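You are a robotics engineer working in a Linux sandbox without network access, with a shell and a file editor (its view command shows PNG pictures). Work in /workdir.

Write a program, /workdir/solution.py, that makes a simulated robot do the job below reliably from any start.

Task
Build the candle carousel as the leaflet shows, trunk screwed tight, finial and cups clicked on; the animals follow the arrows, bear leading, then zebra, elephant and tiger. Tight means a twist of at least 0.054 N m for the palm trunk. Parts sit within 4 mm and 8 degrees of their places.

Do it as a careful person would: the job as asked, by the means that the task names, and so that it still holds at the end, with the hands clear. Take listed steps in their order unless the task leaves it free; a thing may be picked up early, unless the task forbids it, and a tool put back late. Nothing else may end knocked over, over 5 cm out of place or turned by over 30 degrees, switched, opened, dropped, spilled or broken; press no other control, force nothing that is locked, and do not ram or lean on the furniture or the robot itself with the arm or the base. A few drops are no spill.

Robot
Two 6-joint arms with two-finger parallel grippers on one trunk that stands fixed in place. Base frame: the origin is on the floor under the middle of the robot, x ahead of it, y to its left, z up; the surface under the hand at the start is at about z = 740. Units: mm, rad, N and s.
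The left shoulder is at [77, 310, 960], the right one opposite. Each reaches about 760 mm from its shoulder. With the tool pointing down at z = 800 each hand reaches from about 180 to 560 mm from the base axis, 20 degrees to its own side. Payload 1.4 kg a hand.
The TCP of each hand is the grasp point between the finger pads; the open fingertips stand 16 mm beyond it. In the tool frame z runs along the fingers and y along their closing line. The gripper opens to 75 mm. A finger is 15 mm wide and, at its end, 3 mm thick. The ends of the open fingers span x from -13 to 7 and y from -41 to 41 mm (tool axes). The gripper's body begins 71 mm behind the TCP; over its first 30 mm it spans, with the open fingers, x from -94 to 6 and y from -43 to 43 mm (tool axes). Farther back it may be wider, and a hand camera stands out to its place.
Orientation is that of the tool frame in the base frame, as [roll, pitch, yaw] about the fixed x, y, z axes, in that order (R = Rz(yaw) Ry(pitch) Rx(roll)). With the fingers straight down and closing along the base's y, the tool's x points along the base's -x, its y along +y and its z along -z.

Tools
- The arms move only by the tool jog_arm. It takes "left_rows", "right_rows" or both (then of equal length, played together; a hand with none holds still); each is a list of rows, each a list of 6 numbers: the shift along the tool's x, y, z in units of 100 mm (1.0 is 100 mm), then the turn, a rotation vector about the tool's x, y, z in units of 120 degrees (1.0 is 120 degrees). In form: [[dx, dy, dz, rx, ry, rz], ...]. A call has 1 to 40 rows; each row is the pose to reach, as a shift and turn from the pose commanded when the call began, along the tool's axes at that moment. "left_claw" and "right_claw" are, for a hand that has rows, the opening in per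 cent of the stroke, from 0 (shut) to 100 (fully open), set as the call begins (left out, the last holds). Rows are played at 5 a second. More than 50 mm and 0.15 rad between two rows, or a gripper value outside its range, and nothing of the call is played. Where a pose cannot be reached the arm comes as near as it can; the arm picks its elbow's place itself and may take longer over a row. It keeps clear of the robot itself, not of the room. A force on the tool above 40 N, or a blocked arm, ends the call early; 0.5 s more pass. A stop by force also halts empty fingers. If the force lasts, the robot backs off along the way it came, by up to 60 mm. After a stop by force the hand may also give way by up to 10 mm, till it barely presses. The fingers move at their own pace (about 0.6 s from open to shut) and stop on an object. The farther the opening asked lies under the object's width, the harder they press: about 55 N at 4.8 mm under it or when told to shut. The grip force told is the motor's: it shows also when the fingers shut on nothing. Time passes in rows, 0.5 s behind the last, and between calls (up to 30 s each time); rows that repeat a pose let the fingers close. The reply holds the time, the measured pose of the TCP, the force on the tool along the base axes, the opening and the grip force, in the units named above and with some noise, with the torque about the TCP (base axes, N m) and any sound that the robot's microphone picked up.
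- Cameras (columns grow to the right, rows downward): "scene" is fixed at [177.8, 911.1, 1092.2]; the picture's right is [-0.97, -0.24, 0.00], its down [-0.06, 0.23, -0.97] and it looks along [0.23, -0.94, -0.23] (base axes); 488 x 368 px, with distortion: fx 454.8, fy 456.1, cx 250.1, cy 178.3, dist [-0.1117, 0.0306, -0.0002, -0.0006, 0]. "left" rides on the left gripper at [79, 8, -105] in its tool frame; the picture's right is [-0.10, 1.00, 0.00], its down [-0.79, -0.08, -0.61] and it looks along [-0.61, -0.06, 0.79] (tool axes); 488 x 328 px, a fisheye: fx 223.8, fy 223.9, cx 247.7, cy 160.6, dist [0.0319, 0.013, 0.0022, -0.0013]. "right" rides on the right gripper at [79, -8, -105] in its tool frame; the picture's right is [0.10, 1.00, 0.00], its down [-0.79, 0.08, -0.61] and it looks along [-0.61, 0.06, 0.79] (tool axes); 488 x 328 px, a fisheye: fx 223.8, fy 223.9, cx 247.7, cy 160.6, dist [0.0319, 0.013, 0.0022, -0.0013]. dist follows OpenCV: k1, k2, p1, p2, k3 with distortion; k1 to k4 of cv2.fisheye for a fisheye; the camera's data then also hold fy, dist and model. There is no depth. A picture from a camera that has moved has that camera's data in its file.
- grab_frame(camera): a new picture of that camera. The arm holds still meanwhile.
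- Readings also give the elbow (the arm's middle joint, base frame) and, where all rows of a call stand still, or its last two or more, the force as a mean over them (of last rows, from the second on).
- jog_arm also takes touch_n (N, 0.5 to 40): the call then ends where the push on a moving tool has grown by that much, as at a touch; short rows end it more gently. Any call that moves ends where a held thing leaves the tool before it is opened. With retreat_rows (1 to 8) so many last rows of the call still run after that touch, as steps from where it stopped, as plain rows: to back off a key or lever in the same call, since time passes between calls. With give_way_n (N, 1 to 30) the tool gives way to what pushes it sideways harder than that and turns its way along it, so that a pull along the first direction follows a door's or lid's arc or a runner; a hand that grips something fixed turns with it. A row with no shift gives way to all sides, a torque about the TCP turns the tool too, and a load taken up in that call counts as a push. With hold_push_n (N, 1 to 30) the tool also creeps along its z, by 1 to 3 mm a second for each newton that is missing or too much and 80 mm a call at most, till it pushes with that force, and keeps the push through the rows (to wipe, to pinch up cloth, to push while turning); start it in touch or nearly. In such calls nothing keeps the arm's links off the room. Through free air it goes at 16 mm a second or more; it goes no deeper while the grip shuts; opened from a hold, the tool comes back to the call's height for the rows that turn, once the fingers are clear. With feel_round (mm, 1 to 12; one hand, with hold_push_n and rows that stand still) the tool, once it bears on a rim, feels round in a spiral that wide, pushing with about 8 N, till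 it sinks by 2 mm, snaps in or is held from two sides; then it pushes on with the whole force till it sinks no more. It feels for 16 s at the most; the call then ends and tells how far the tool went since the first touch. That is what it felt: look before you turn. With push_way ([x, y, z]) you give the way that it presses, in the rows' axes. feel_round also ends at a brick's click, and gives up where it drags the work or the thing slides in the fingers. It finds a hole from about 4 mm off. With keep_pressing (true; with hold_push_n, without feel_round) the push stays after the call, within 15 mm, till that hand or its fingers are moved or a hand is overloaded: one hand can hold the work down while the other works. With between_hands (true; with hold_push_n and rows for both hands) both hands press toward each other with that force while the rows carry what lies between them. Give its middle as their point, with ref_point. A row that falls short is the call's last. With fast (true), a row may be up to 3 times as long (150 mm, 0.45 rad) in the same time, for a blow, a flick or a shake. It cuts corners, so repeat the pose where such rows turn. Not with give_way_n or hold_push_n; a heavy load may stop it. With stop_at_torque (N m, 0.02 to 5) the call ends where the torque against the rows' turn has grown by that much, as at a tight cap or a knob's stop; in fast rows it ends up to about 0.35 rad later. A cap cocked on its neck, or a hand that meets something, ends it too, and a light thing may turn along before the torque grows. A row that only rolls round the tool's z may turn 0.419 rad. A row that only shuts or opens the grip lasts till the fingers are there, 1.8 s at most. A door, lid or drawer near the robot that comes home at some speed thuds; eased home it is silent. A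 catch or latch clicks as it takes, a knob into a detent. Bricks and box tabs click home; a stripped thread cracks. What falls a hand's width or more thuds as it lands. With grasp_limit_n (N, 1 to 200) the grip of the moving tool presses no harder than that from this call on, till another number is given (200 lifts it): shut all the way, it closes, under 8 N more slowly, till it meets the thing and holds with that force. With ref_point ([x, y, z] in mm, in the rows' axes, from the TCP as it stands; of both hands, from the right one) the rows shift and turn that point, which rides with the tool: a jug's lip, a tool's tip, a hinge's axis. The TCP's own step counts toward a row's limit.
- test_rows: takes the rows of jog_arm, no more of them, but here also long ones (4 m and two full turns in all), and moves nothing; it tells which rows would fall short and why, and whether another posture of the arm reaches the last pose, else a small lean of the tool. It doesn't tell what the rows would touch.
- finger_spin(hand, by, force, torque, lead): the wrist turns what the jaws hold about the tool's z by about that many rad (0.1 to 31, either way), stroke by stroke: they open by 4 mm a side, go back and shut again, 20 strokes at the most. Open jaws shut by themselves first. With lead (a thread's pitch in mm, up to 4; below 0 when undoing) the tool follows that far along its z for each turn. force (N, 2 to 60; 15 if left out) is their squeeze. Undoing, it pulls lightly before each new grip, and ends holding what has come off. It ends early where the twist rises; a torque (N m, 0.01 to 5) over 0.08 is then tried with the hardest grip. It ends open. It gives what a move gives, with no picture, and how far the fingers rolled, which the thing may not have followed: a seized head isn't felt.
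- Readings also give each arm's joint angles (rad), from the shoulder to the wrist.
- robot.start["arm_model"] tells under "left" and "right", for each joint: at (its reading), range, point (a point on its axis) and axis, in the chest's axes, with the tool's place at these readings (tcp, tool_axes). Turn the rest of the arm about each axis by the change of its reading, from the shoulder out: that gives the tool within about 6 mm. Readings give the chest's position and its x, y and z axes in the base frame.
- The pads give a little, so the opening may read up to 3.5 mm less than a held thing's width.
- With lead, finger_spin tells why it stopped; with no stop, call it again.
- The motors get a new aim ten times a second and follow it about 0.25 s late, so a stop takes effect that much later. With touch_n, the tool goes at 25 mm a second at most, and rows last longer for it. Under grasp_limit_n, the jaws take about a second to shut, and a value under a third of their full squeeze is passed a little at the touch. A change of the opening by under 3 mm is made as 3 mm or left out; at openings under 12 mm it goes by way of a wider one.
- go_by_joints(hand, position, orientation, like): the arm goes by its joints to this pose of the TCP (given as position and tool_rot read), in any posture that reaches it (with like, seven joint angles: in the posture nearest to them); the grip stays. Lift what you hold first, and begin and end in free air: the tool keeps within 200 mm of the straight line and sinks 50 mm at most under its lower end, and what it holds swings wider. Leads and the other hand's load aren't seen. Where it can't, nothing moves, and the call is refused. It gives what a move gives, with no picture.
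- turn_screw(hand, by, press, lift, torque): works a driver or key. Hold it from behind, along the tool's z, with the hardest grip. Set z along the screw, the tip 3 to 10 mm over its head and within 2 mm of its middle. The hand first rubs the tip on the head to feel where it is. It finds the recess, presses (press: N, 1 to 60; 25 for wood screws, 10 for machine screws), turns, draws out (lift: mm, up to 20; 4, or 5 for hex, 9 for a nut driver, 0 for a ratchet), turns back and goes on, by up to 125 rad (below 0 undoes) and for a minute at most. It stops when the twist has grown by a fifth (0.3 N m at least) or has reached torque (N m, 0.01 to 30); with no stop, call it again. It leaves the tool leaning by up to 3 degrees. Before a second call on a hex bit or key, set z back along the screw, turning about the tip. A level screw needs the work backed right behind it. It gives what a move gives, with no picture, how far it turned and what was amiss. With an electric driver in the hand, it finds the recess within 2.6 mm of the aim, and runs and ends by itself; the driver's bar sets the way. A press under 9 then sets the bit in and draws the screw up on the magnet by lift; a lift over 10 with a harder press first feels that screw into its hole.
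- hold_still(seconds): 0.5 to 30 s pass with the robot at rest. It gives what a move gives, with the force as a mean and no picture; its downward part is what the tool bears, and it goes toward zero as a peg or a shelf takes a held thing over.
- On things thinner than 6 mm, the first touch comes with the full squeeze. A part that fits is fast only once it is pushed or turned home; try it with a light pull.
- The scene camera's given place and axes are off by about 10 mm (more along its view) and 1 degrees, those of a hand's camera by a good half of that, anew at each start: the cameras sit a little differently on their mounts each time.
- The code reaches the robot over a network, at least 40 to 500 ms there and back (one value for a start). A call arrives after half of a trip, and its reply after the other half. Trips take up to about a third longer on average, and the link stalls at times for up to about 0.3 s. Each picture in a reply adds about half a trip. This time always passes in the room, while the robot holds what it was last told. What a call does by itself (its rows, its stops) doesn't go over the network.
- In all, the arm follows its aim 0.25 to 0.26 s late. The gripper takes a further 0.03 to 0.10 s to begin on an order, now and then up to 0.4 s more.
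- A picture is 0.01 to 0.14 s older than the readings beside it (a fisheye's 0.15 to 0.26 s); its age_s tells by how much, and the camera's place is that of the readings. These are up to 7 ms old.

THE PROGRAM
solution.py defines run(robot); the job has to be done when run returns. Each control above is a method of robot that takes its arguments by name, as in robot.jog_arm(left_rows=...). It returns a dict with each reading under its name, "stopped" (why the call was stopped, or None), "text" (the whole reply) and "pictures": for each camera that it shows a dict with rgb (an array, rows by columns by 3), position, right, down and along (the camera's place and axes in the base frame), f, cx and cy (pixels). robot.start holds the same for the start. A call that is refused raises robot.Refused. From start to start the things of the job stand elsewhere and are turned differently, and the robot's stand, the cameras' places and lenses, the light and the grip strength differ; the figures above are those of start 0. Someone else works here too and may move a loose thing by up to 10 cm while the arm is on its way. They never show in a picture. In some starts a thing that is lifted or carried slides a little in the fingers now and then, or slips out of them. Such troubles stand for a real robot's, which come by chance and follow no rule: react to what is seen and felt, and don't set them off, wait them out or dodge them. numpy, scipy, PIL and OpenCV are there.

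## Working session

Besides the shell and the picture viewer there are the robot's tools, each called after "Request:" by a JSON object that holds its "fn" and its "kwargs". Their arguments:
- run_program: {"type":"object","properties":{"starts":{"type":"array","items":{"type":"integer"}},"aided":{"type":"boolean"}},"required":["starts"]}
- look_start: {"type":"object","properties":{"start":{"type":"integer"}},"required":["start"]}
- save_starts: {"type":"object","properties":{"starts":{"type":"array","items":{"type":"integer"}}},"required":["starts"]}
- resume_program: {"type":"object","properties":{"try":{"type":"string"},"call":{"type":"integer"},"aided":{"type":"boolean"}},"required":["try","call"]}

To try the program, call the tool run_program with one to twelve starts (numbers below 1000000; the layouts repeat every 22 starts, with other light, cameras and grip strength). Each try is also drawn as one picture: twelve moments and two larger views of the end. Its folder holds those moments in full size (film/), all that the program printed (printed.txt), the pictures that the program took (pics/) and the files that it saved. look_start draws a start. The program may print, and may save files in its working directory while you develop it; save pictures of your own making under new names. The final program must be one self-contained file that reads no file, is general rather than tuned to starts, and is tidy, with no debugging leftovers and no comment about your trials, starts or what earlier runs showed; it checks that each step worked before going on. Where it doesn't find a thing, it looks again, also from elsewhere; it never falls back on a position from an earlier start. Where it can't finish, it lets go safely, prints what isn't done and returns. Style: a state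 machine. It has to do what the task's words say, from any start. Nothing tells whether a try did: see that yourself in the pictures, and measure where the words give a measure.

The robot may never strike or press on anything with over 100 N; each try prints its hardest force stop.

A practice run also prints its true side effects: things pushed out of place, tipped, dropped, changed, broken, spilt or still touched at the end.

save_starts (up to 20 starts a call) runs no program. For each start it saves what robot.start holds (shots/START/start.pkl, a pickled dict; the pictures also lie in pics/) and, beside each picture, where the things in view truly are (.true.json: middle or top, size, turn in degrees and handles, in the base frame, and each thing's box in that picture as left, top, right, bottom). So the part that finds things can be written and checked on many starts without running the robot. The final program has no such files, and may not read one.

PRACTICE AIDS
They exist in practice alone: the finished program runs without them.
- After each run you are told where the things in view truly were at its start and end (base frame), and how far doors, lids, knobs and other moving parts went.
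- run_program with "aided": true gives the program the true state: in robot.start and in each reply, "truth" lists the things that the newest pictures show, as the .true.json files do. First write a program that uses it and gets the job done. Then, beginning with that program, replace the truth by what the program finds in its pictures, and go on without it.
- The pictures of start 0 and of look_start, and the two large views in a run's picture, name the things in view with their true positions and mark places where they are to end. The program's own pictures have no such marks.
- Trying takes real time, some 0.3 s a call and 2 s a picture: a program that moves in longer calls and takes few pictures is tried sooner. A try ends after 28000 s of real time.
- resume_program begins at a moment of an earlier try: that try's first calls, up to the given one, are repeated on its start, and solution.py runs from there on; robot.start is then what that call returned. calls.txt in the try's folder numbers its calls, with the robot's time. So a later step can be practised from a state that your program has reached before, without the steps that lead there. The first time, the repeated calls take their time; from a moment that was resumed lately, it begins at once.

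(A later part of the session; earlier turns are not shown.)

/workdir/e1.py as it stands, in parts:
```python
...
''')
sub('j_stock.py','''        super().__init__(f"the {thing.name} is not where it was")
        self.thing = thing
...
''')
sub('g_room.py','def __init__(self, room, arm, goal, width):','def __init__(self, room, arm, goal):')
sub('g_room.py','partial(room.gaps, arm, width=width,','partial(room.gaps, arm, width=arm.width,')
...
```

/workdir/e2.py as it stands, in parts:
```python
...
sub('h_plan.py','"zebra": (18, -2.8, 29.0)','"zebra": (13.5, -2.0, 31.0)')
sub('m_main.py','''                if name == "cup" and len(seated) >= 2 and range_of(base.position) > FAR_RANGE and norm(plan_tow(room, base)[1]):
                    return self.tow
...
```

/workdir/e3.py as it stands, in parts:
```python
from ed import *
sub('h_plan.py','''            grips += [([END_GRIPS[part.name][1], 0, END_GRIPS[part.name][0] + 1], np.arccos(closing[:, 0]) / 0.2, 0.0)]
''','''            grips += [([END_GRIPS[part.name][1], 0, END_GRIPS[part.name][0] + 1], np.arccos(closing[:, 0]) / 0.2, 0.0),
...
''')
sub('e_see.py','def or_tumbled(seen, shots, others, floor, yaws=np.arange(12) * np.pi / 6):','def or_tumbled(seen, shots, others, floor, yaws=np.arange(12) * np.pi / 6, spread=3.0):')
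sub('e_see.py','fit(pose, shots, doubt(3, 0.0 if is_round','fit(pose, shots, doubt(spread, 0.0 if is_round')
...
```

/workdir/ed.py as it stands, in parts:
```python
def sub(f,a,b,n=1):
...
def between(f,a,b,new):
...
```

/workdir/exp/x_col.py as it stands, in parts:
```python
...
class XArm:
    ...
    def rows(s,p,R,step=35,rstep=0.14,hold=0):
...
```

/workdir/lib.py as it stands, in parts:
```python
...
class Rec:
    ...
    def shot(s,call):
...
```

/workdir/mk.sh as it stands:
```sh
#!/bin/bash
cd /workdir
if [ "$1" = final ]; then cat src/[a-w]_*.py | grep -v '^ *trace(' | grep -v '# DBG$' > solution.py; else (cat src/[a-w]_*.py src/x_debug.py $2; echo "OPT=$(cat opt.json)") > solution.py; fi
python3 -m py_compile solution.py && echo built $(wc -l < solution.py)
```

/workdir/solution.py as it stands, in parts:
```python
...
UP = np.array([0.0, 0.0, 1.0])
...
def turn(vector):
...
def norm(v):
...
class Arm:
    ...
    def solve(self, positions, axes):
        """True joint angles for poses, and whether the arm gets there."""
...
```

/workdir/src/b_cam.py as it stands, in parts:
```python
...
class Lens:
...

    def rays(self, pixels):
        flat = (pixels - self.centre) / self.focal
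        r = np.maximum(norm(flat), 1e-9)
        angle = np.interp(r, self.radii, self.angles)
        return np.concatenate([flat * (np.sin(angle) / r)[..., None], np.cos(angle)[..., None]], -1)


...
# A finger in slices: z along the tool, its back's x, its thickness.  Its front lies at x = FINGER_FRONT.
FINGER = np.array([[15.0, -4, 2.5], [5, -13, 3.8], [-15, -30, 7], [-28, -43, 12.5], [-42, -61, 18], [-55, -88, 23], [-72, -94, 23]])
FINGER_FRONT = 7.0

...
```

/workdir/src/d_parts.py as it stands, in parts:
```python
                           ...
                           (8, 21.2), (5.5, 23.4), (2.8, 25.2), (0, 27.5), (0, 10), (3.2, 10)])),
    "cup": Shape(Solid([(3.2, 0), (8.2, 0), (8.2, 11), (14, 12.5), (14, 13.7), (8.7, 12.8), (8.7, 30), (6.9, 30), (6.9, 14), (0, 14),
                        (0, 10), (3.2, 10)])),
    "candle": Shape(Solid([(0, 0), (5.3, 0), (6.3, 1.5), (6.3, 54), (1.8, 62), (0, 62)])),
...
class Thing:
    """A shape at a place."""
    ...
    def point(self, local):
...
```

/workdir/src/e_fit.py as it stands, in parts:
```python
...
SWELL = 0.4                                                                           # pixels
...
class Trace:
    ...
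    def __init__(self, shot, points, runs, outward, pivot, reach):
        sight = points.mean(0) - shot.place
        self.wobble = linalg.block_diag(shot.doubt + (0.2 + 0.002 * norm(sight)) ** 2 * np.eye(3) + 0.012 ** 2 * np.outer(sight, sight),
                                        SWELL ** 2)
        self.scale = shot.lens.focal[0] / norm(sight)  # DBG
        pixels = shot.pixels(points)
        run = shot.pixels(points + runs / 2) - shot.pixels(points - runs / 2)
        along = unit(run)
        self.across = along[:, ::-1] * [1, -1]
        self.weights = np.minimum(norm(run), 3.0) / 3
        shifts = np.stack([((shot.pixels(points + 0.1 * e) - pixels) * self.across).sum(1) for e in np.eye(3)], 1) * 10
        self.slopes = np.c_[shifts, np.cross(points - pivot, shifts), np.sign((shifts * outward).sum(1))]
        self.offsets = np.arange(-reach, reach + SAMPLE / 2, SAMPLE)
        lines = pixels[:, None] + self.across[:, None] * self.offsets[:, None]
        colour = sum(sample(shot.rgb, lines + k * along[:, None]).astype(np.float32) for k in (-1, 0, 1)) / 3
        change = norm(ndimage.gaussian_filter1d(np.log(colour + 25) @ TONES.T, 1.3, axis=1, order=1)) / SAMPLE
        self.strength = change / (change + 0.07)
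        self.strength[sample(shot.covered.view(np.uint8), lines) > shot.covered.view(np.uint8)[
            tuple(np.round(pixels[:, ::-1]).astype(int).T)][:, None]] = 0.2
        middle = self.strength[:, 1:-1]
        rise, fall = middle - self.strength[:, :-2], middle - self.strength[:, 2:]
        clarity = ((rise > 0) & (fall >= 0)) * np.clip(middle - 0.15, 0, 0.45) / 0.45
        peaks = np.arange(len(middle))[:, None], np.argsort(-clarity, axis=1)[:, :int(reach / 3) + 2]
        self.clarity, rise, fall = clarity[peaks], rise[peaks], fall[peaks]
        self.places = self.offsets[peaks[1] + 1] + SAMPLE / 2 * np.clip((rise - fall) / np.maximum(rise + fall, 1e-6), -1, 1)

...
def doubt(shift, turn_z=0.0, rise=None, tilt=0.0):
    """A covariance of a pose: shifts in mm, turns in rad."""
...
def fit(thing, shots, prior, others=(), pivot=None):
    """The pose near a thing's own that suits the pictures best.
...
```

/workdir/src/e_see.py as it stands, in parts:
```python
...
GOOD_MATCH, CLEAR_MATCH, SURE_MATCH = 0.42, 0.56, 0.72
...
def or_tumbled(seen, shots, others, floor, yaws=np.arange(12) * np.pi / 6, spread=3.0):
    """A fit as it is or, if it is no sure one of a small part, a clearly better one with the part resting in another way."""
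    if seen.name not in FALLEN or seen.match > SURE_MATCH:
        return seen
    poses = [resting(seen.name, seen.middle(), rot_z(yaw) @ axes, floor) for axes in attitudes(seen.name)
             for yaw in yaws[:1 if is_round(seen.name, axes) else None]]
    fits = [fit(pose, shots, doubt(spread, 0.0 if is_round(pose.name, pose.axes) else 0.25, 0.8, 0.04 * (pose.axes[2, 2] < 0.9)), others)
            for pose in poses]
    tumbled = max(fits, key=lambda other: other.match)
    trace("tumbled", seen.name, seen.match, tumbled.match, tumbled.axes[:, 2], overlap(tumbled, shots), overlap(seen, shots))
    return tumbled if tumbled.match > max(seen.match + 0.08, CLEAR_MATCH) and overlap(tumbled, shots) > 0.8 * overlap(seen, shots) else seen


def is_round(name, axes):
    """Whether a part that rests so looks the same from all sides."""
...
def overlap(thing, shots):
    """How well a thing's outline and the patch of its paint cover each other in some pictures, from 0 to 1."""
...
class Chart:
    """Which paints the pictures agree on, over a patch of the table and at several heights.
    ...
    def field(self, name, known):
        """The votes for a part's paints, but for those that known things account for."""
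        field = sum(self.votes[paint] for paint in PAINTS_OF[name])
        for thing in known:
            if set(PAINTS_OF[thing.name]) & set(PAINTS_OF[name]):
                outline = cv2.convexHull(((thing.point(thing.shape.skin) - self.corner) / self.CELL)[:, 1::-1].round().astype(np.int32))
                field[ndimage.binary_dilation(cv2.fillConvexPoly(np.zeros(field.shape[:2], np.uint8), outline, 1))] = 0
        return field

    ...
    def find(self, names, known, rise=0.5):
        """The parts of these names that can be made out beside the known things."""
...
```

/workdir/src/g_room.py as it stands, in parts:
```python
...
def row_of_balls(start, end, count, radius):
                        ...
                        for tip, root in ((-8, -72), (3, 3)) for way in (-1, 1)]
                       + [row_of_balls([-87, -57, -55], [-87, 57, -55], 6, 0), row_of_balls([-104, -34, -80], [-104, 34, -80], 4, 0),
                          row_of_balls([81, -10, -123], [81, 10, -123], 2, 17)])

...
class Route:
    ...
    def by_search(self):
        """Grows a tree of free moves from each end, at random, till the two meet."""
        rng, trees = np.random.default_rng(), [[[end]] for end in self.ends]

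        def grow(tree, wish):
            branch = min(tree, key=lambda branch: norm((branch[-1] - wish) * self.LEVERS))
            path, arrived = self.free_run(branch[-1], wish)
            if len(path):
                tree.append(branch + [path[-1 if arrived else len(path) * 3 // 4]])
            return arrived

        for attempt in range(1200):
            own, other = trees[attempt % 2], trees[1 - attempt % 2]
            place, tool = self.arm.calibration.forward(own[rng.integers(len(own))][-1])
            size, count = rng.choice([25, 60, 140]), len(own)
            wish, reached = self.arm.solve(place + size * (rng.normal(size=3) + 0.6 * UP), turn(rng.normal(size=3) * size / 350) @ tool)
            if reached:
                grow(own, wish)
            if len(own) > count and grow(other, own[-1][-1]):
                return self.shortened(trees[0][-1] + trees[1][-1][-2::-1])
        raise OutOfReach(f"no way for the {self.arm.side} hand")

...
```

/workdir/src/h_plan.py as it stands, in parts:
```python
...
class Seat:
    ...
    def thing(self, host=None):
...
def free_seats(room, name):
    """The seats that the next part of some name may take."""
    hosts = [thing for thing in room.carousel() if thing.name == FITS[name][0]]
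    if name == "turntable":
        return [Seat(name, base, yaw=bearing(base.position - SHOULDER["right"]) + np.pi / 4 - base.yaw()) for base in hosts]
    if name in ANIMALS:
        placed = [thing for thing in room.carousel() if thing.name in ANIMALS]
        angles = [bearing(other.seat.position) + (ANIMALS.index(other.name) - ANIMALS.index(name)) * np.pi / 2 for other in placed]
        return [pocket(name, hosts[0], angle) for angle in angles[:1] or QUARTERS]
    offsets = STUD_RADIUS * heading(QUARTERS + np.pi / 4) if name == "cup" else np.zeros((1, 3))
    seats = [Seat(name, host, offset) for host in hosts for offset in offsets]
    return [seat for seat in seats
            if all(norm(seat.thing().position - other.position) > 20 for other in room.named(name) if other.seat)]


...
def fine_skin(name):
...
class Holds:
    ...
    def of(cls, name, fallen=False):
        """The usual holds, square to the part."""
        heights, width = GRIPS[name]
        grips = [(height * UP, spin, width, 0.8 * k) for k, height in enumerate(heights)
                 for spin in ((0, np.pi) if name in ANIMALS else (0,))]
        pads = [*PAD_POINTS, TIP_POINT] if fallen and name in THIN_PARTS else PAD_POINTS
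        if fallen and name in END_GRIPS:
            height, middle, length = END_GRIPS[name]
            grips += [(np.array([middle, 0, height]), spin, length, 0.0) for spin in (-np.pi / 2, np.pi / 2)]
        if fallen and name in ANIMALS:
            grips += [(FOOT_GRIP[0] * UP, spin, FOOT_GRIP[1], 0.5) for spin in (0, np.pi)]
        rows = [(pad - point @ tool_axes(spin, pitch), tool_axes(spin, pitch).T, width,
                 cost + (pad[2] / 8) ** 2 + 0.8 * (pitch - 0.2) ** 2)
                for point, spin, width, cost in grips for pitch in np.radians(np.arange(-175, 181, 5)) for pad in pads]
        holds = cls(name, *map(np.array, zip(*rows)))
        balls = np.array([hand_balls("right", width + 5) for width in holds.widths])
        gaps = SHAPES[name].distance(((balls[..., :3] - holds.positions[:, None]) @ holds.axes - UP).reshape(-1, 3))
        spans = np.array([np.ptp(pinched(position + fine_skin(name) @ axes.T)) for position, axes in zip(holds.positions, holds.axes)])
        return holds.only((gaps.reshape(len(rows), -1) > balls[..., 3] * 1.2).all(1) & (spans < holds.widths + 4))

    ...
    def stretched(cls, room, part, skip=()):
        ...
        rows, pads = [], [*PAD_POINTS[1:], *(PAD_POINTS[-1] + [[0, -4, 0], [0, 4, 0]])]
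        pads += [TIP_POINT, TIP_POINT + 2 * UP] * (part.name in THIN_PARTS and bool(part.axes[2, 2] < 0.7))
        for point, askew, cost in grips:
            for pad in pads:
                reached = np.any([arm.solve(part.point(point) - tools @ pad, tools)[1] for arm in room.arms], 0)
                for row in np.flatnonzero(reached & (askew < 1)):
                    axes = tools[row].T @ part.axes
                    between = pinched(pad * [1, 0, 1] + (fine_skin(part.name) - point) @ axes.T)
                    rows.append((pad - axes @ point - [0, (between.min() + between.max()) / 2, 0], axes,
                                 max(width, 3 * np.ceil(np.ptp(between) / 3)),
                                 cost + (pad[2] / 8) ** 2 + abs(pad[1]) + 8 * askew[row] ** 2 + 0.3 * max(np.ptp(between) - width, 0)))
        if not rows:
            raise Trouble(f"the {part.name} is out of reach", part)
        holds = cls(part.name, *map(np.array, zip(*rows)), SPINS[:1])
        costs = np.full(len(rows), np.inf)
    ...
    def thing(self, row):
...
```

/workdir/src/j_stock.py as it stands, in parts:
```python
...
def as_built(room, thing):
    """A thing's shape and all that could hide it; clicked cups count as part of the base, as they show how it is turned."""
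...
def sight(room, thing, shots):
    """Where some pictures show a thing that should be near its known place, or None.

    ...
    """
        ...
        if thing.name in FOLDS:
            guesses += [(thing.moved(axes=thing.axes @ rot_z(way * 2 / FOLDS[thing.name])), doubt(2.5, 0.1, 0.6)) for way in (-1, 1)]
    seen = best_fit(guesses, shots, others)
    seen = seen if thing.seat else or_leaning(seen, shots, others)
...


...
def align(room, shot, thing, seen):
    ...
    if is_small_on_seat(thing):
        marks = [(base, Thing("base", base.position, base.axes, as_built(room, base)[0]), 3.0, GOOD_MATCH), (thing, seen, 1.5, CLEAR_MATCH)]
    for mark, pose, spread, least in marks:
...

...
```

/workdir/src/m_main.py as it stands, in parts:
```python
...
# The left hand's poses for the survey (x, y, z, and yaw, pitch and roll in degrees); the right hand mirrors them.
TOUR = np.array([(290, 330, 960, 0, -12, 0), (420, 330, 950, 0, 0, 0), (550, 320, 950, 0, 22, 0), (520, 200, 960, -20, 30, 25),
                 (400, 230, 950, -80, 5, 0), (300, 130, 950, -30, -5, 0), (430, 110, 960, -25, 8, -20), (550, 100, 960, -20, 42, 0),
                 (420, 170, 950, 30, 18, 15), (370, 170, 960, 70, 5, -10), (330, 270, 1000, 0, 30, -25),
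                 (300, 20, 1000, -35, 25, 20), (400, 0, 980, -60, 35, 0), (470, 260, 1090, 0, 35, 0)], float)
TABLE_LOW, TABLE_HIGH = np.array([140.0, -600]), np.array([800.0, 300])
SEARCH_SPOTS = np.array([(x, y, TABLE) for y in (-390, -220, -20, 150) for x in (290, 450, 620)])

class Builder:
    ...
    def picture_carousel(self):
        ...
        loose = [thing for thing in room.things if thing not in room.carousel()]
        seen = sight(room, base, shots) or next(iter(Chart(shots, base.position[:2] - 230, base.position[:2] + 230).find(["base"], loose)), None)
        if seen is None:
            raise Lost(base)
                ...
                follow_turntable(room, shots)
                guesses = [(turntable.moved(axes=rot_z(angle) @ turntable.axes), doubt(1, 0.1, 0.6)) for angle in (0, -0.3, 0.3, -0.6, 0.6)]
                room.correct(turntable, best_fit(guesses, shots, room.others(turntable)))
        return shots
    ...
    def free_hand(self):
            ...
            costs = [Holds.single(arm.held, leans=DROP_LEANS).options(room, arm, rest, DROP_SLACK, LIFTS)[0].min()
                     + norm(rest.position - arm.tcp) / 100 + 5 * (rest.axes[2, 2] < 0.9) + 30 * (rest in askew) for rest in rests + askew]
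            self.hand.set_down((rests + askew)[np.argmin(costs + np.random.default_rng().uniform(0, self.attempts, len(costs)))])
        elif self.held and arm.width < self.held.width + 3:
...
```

```bash
cd /workdir; python3 - <<'E'
from ed import *
sub('b_cam.py','''
    def rays(self, pixels):
        return self.lens.rays(pixels) @ self.axes.T
''','')
sub('b_cam.py','''FINGER = np.array([[15.0, -4, 2.5], [5, -13, 3.8], [-15, -30, 7], [-28, -43, 12.5], [-42, -61, 18], [-55, -88, 23], [-72, -94, 23]])''',
'''FINGER = np.array([[15.0, -4, 2.5], [5, -13, 3.8], [-15, -30, 7], [-28, -43, 12.5], [-42, -61, 18], [-55, -88, 23],
                   [-72, -94, 23]])''')
sub('d_parts.py','''(8.7, 30), (6.9, 30), (6.9, 14), (0, 14),
                        (0, 10), (3.2, 10)])),''','''(8.7, 30), (6.9, 30),
                        (6.9, 14), (0, 14), (0, 10), (3.2, 10)])),''')
sub('e_fit.py','''        self.wobble = linalg.block_diag(shot.doubt + (0.2 + 0.002 * norm(sight)) ** 2 * np.eye(3) + 0.012 ** 2 * np.outer(sight, sight),
                                        SWELL ** 2)''','''        unsteady = (0.2 + 0.002 * norm(sight)) ** 2 * np.eye(3) + 0.012 ** 2 * np.outer(sight, sight)
        self.wobble = linalg.block_diag(shot.doubt + unsteady, SWELL ** 2)''')
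sub('e_see.py','''    fits = [fit(pose, shots, doubt(spread, 0.0 if is_round(pose.name, pose.axes) else 0.25, 0.8, 0.04 * (pose.axes[2, 2] < 0.9)), others)
            for pose in poses]
    tumbled = max(fits, key=lambda other: other.match)
''','''    priors = [doubt(spread, 0.25 * (not is_round(pose.name, pose.axes)), 0.8, 0.04 * (pose.axes[2, 2] < 0.9)) for pose in poses]
    tumbled = max((fit(pose, shots, prior, others) for pose, prior in zip(poses, priors)), key=lambda other: other.match)
''')
sub('e_see.py','''    return tumbled if tumbled.match > max(seen.match + 0.08, CLEAR_MATCH) and overlap(tumbled, shots) > 0.8 * overlap(seen, shots) else seen''',
'''    better = tumbled.match > max(seen.match + 0.08, CLEAR_MATCH) and overlap(tumbled, shots) > 0.8 * overlap(seen, shots)
    return tumbled if better else seen''')
sub('e_see.py','''                outline = cv2.convexHull(((thing.point(thing.shape.skin) - self.corner) / self.CELL)[:, 1::-1].round().astype(np.int32))
''','''                cells = (thing.point(thing.shape.skin) - self.corner) / self.CELL
                outline = cv2.convexHull(cells[:, 1::-1].round().astype(np.int32))
''')
sub('g_room.py','''row_of_balls([-87, -57, -55], [-87, 57, -55], 6, 0), row_of_balls([-104''','''row_of_balls([-87, -57, -55], [-87, 57, -55], 6, 0),
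                          row_of_balls([-104''')
sub('g_room.py','''            wish, reached = self.arm.solve(place + size * (rng.normal(size=3) + 0.6 * UP), turn(rng.normal(size=3) * size / 350) @ tool)''',
'''            shift, twist = size * (rng.normal(size=3) + 0.6 * UP), rng.normal(size=3) * size / 350
            wish, reached = self.arm.solve(place + shift, turn(twist) @ tool)''')
sub('h_plan.py','''* np.pi / 2 for other in placed]''','''* np.pi / 2
                  for other in placed]''')
sub('h_plan.py','''fine_skin(name) @ axes.T)) for position, axes in zip(holds.positions, holds.axes)])''','''fine_skin(name) @ axes.T))
                          for position, axes in zip(holds.positions, holds.axes)])''')
sub('h_plan.py','''                    rows.append((pad - axes @ point - [0, (between.min() + between.max()) / 2, 0], axes,
                                 max(width, 3 * np.ceil(np.ptp(between) / 3)),
                                 cost + (pad[2] / 8) ** 2 + abs(pad[1]) + 8 * askew[row] ** 2 + 0.3 * max(np.ptp(between) - width, 0)))''',
'''                    span, centre = np.ptp(between), (between.min() + between.max()) / 2
                    rows.append((pad - axes @ point - [0, centre, 0], axes, max(width, 3 * np.ceil(span / 3)),
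                                 cost + (pad[2] / 8) ** 2 + abs(pad[1]) + 8 * askew[row] ** 2 + 0.3 * max(span - width, 0)))''')
sub('j_stock.py''' if 0 else 'j_stock.py','''doubt(2.5, 0.1, 0.6)) for way in (-1, 1)]''','''doubt(2.5, 0.1, 0.6))
                        for way in (-1, 1)]''')
sub('j_stock.py','''        marks = [(base, Thing("base", base.position, base.axes, as_built(room, base)[0]), 3.0, GOOD_MATCH), (thing, seen, 1.5, CLEAR_MATCH)]''',
'''        with_cups = Thing("base", base.position, base.axes, as_built(room, base)[0])
        marks = [(base, with_cups, 3.0, GOOD_MATCH), (thing, seen, 1.5, CLEAR_MATCH)]''')
between('m_main.py','TOUR = ','TABLE_LOW, TABLE_HIGH =','''TOUR = np.array([(290, 330, 960, 0, -12, 0), (420, 330, 950, 0, 0, 0), (550, 320, 950, 0, 22, 0),
                 (520, 200, 960, -20, 30, 25), (400, 230, 950, -80, 5, 0), (300, 130, 950, -30, -5, 0),
                 (430, 110, 960, -25, 8, -20), (550, 100, 960, -20, 42, 0), (420, 170, 950, 30, 18, 15),
                 (370, 170, 960, 70, 5, -10), (330, 270, 1000, 0, 30, -25), (300, 20, 1000, -35, 25, 20),
                 (400, 0, 980, -60, 35, 0), (470, 260, 1090, 0, 35, 0)], float)
''')
sub('m_main.py','''        seen = sight(room, base, shots) or next(iter(Chart(shots, base.position[:2] - 230, base.position[:2] + 230).find(["base"], loose)), None)
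''','''        around = base.position[:2] - 230, base.position[:2] + 230
        seen = sight(room, base, shots) or next(iter(Chart(shots, *around).find(["base"], loose)), None)
''')
sub('m_main.py','''doubt(1, 0.1, 0.6)) for angle in (0, -0.3''','''doubt(1, 0.1, 0.6))
                           for angle in (0, -0.3''')
sub('m_main.py','''+ 30 * (rest in askew) for rest in rests + askew]''','''+ 30 * (rest in askew)
                     for rest in rests + askew]''')
E
cat ed.py; sed -n 8,22p src/m_main.py; diff -r src src_old10 | grep -c '^[<>]'; ./mk.sh final; awk 'length>130' solution.py | wc -l; (python3 dry.py 13 > o1.txt &  python3 h31.py > o2.txt; wait); cat o1.txt o2.txt
```

```text
def sub(f,a,b,n=1):
    f='/workdir/src/'+f if not f.startswith('/') else f
    s=open(f).read(); assert a in s,(f,a); open(f,'w').write(s.replace(a,b) if n==0 else s.replace(a,b,n))
def between(f,a,b,new):
    f='/workdir/src/'+f; s=open(f).read(); i=s.index(a); j=s.index(b,i+1) if b else len(s); open(f,'w').write(s[:i]+new+s[j:])
SETBACKS = Trouble, ValueError, IndexError   # the last two come where pictures or plans leave nothing to choose from

# The left hand's poses for the survey (x, y, z, and yaw, pitch and roll in degrees); the right hand mirrors them.
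TOUR = np.array([(290, 330, 960, 0, -12, 0), (420, 330, 950, 0, 0, 0), (550, 320, 950, 0, 22, 0),
                 (520, 200, 960, -20, 30, 25), (400, 230, 950, -80, 5, 0), (300, 130, 950, -30, -5, 0),
                 (430, 110, 960, -25, 8, -20), (550, 100, 960, -20, 42, 0), (420, 170, 950, 30, 18, 15),
                 (370, 170, 960, 70, 5, -10), (330, 270, 1000, 0, 30, -25), (300, 20, 1000, -35, 25, 20),
                 (400, 0, 980, -60, 35, 0), (470, 260, 1090, 0, 35, 0)], float)
TABLE_LOW, TABLE_HIGH = np.array([140.0, -600]), np.array([800.0, 300])
SEARCH_SPOTS = np.array([(x, y, TABLE) for y in (-390, -220, -20, 150) for x in (290, 450, 620)])


class Builder:
    """Each state is a method that gives the next state; any trouble leads to recover."""

95
built 2775
0
L13 40s c765 r2578 p257 colR2/3 turR1/1 beaR0/14 zebR0/1 FETCH:eleR6(w42 h9) eleR1/2 tigR0/1 truR0/0 croR2/3 fanR2/3 finL4/16r finL2/3 [r1] cupL2/3 (-40/55) [r3] cupR2/6 (39/49) [r3] cupL2/13r cupR2/5 (119/-30) [r4] cupR4/8 (-90/-25) [r4] canL0/1 (-50/55) canR1/1 (29/59) canR1/2 (-90/-24) canR1/3 (119/-45) ***the carousel is built*** | watch n39 [[267, 280, 349], [6, 16, 20], [16, 37, 80]] search n19 max1s
797 [792, 795, 797]
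[ 686.66 -171.67  748.95] [-0.89 -0.45  0.09] [ 674.4  -177.8   750.15]
    sight finial [ 668.13 -184.51  747.27] moved [-18.53 -12.83  -1.68] [   1.01    0.59 -169.62] 0.69 175.77
    tumbled finial 0.52 0.70 [0.81 0.56 0.18] 0.86 0.73
[ 666.75 -185.66  746.85] [0.81 0.56 0.18] [ 677.89 -177.99  749.33] 0.6967547419060804 0.7051081657409668
809 [797, 807, 809]
[ 682.04 -175.09  749.09] [-0.79 -0.61  0.08] [ 671.24 -183.53  750.22]
    sight finial [ 667.69 -186.34  747.73] moved [-14.35 -11.25  -1.37] [  0.1    0.28 179.86] 0.43 209.69
    tumbled finial 0.41 0.38 [-0.73 -0.67  0.12] 0.09 0.10
[ 676.69 -179.81  750.52] [-0.73 -0.68  0.13] [ 666.72 -189.1   752.38] 0.4051927806568961 0.7516574859619141
```

```bash
cd /workdir; ./mk.sh final; cp solution.py final_v1.py; rm -rf src_old10; cp -r src src_old10; grep -n "trace\b\|DBG\|truth\|open(" solution.py | head
```

```text
built 2775
802:            scores = sum(t.scores(steps, np.clip(search * np.sqrt(np.trace(apart @ prior)) / 5, 0.4, 1.5)) for t in traces)
```

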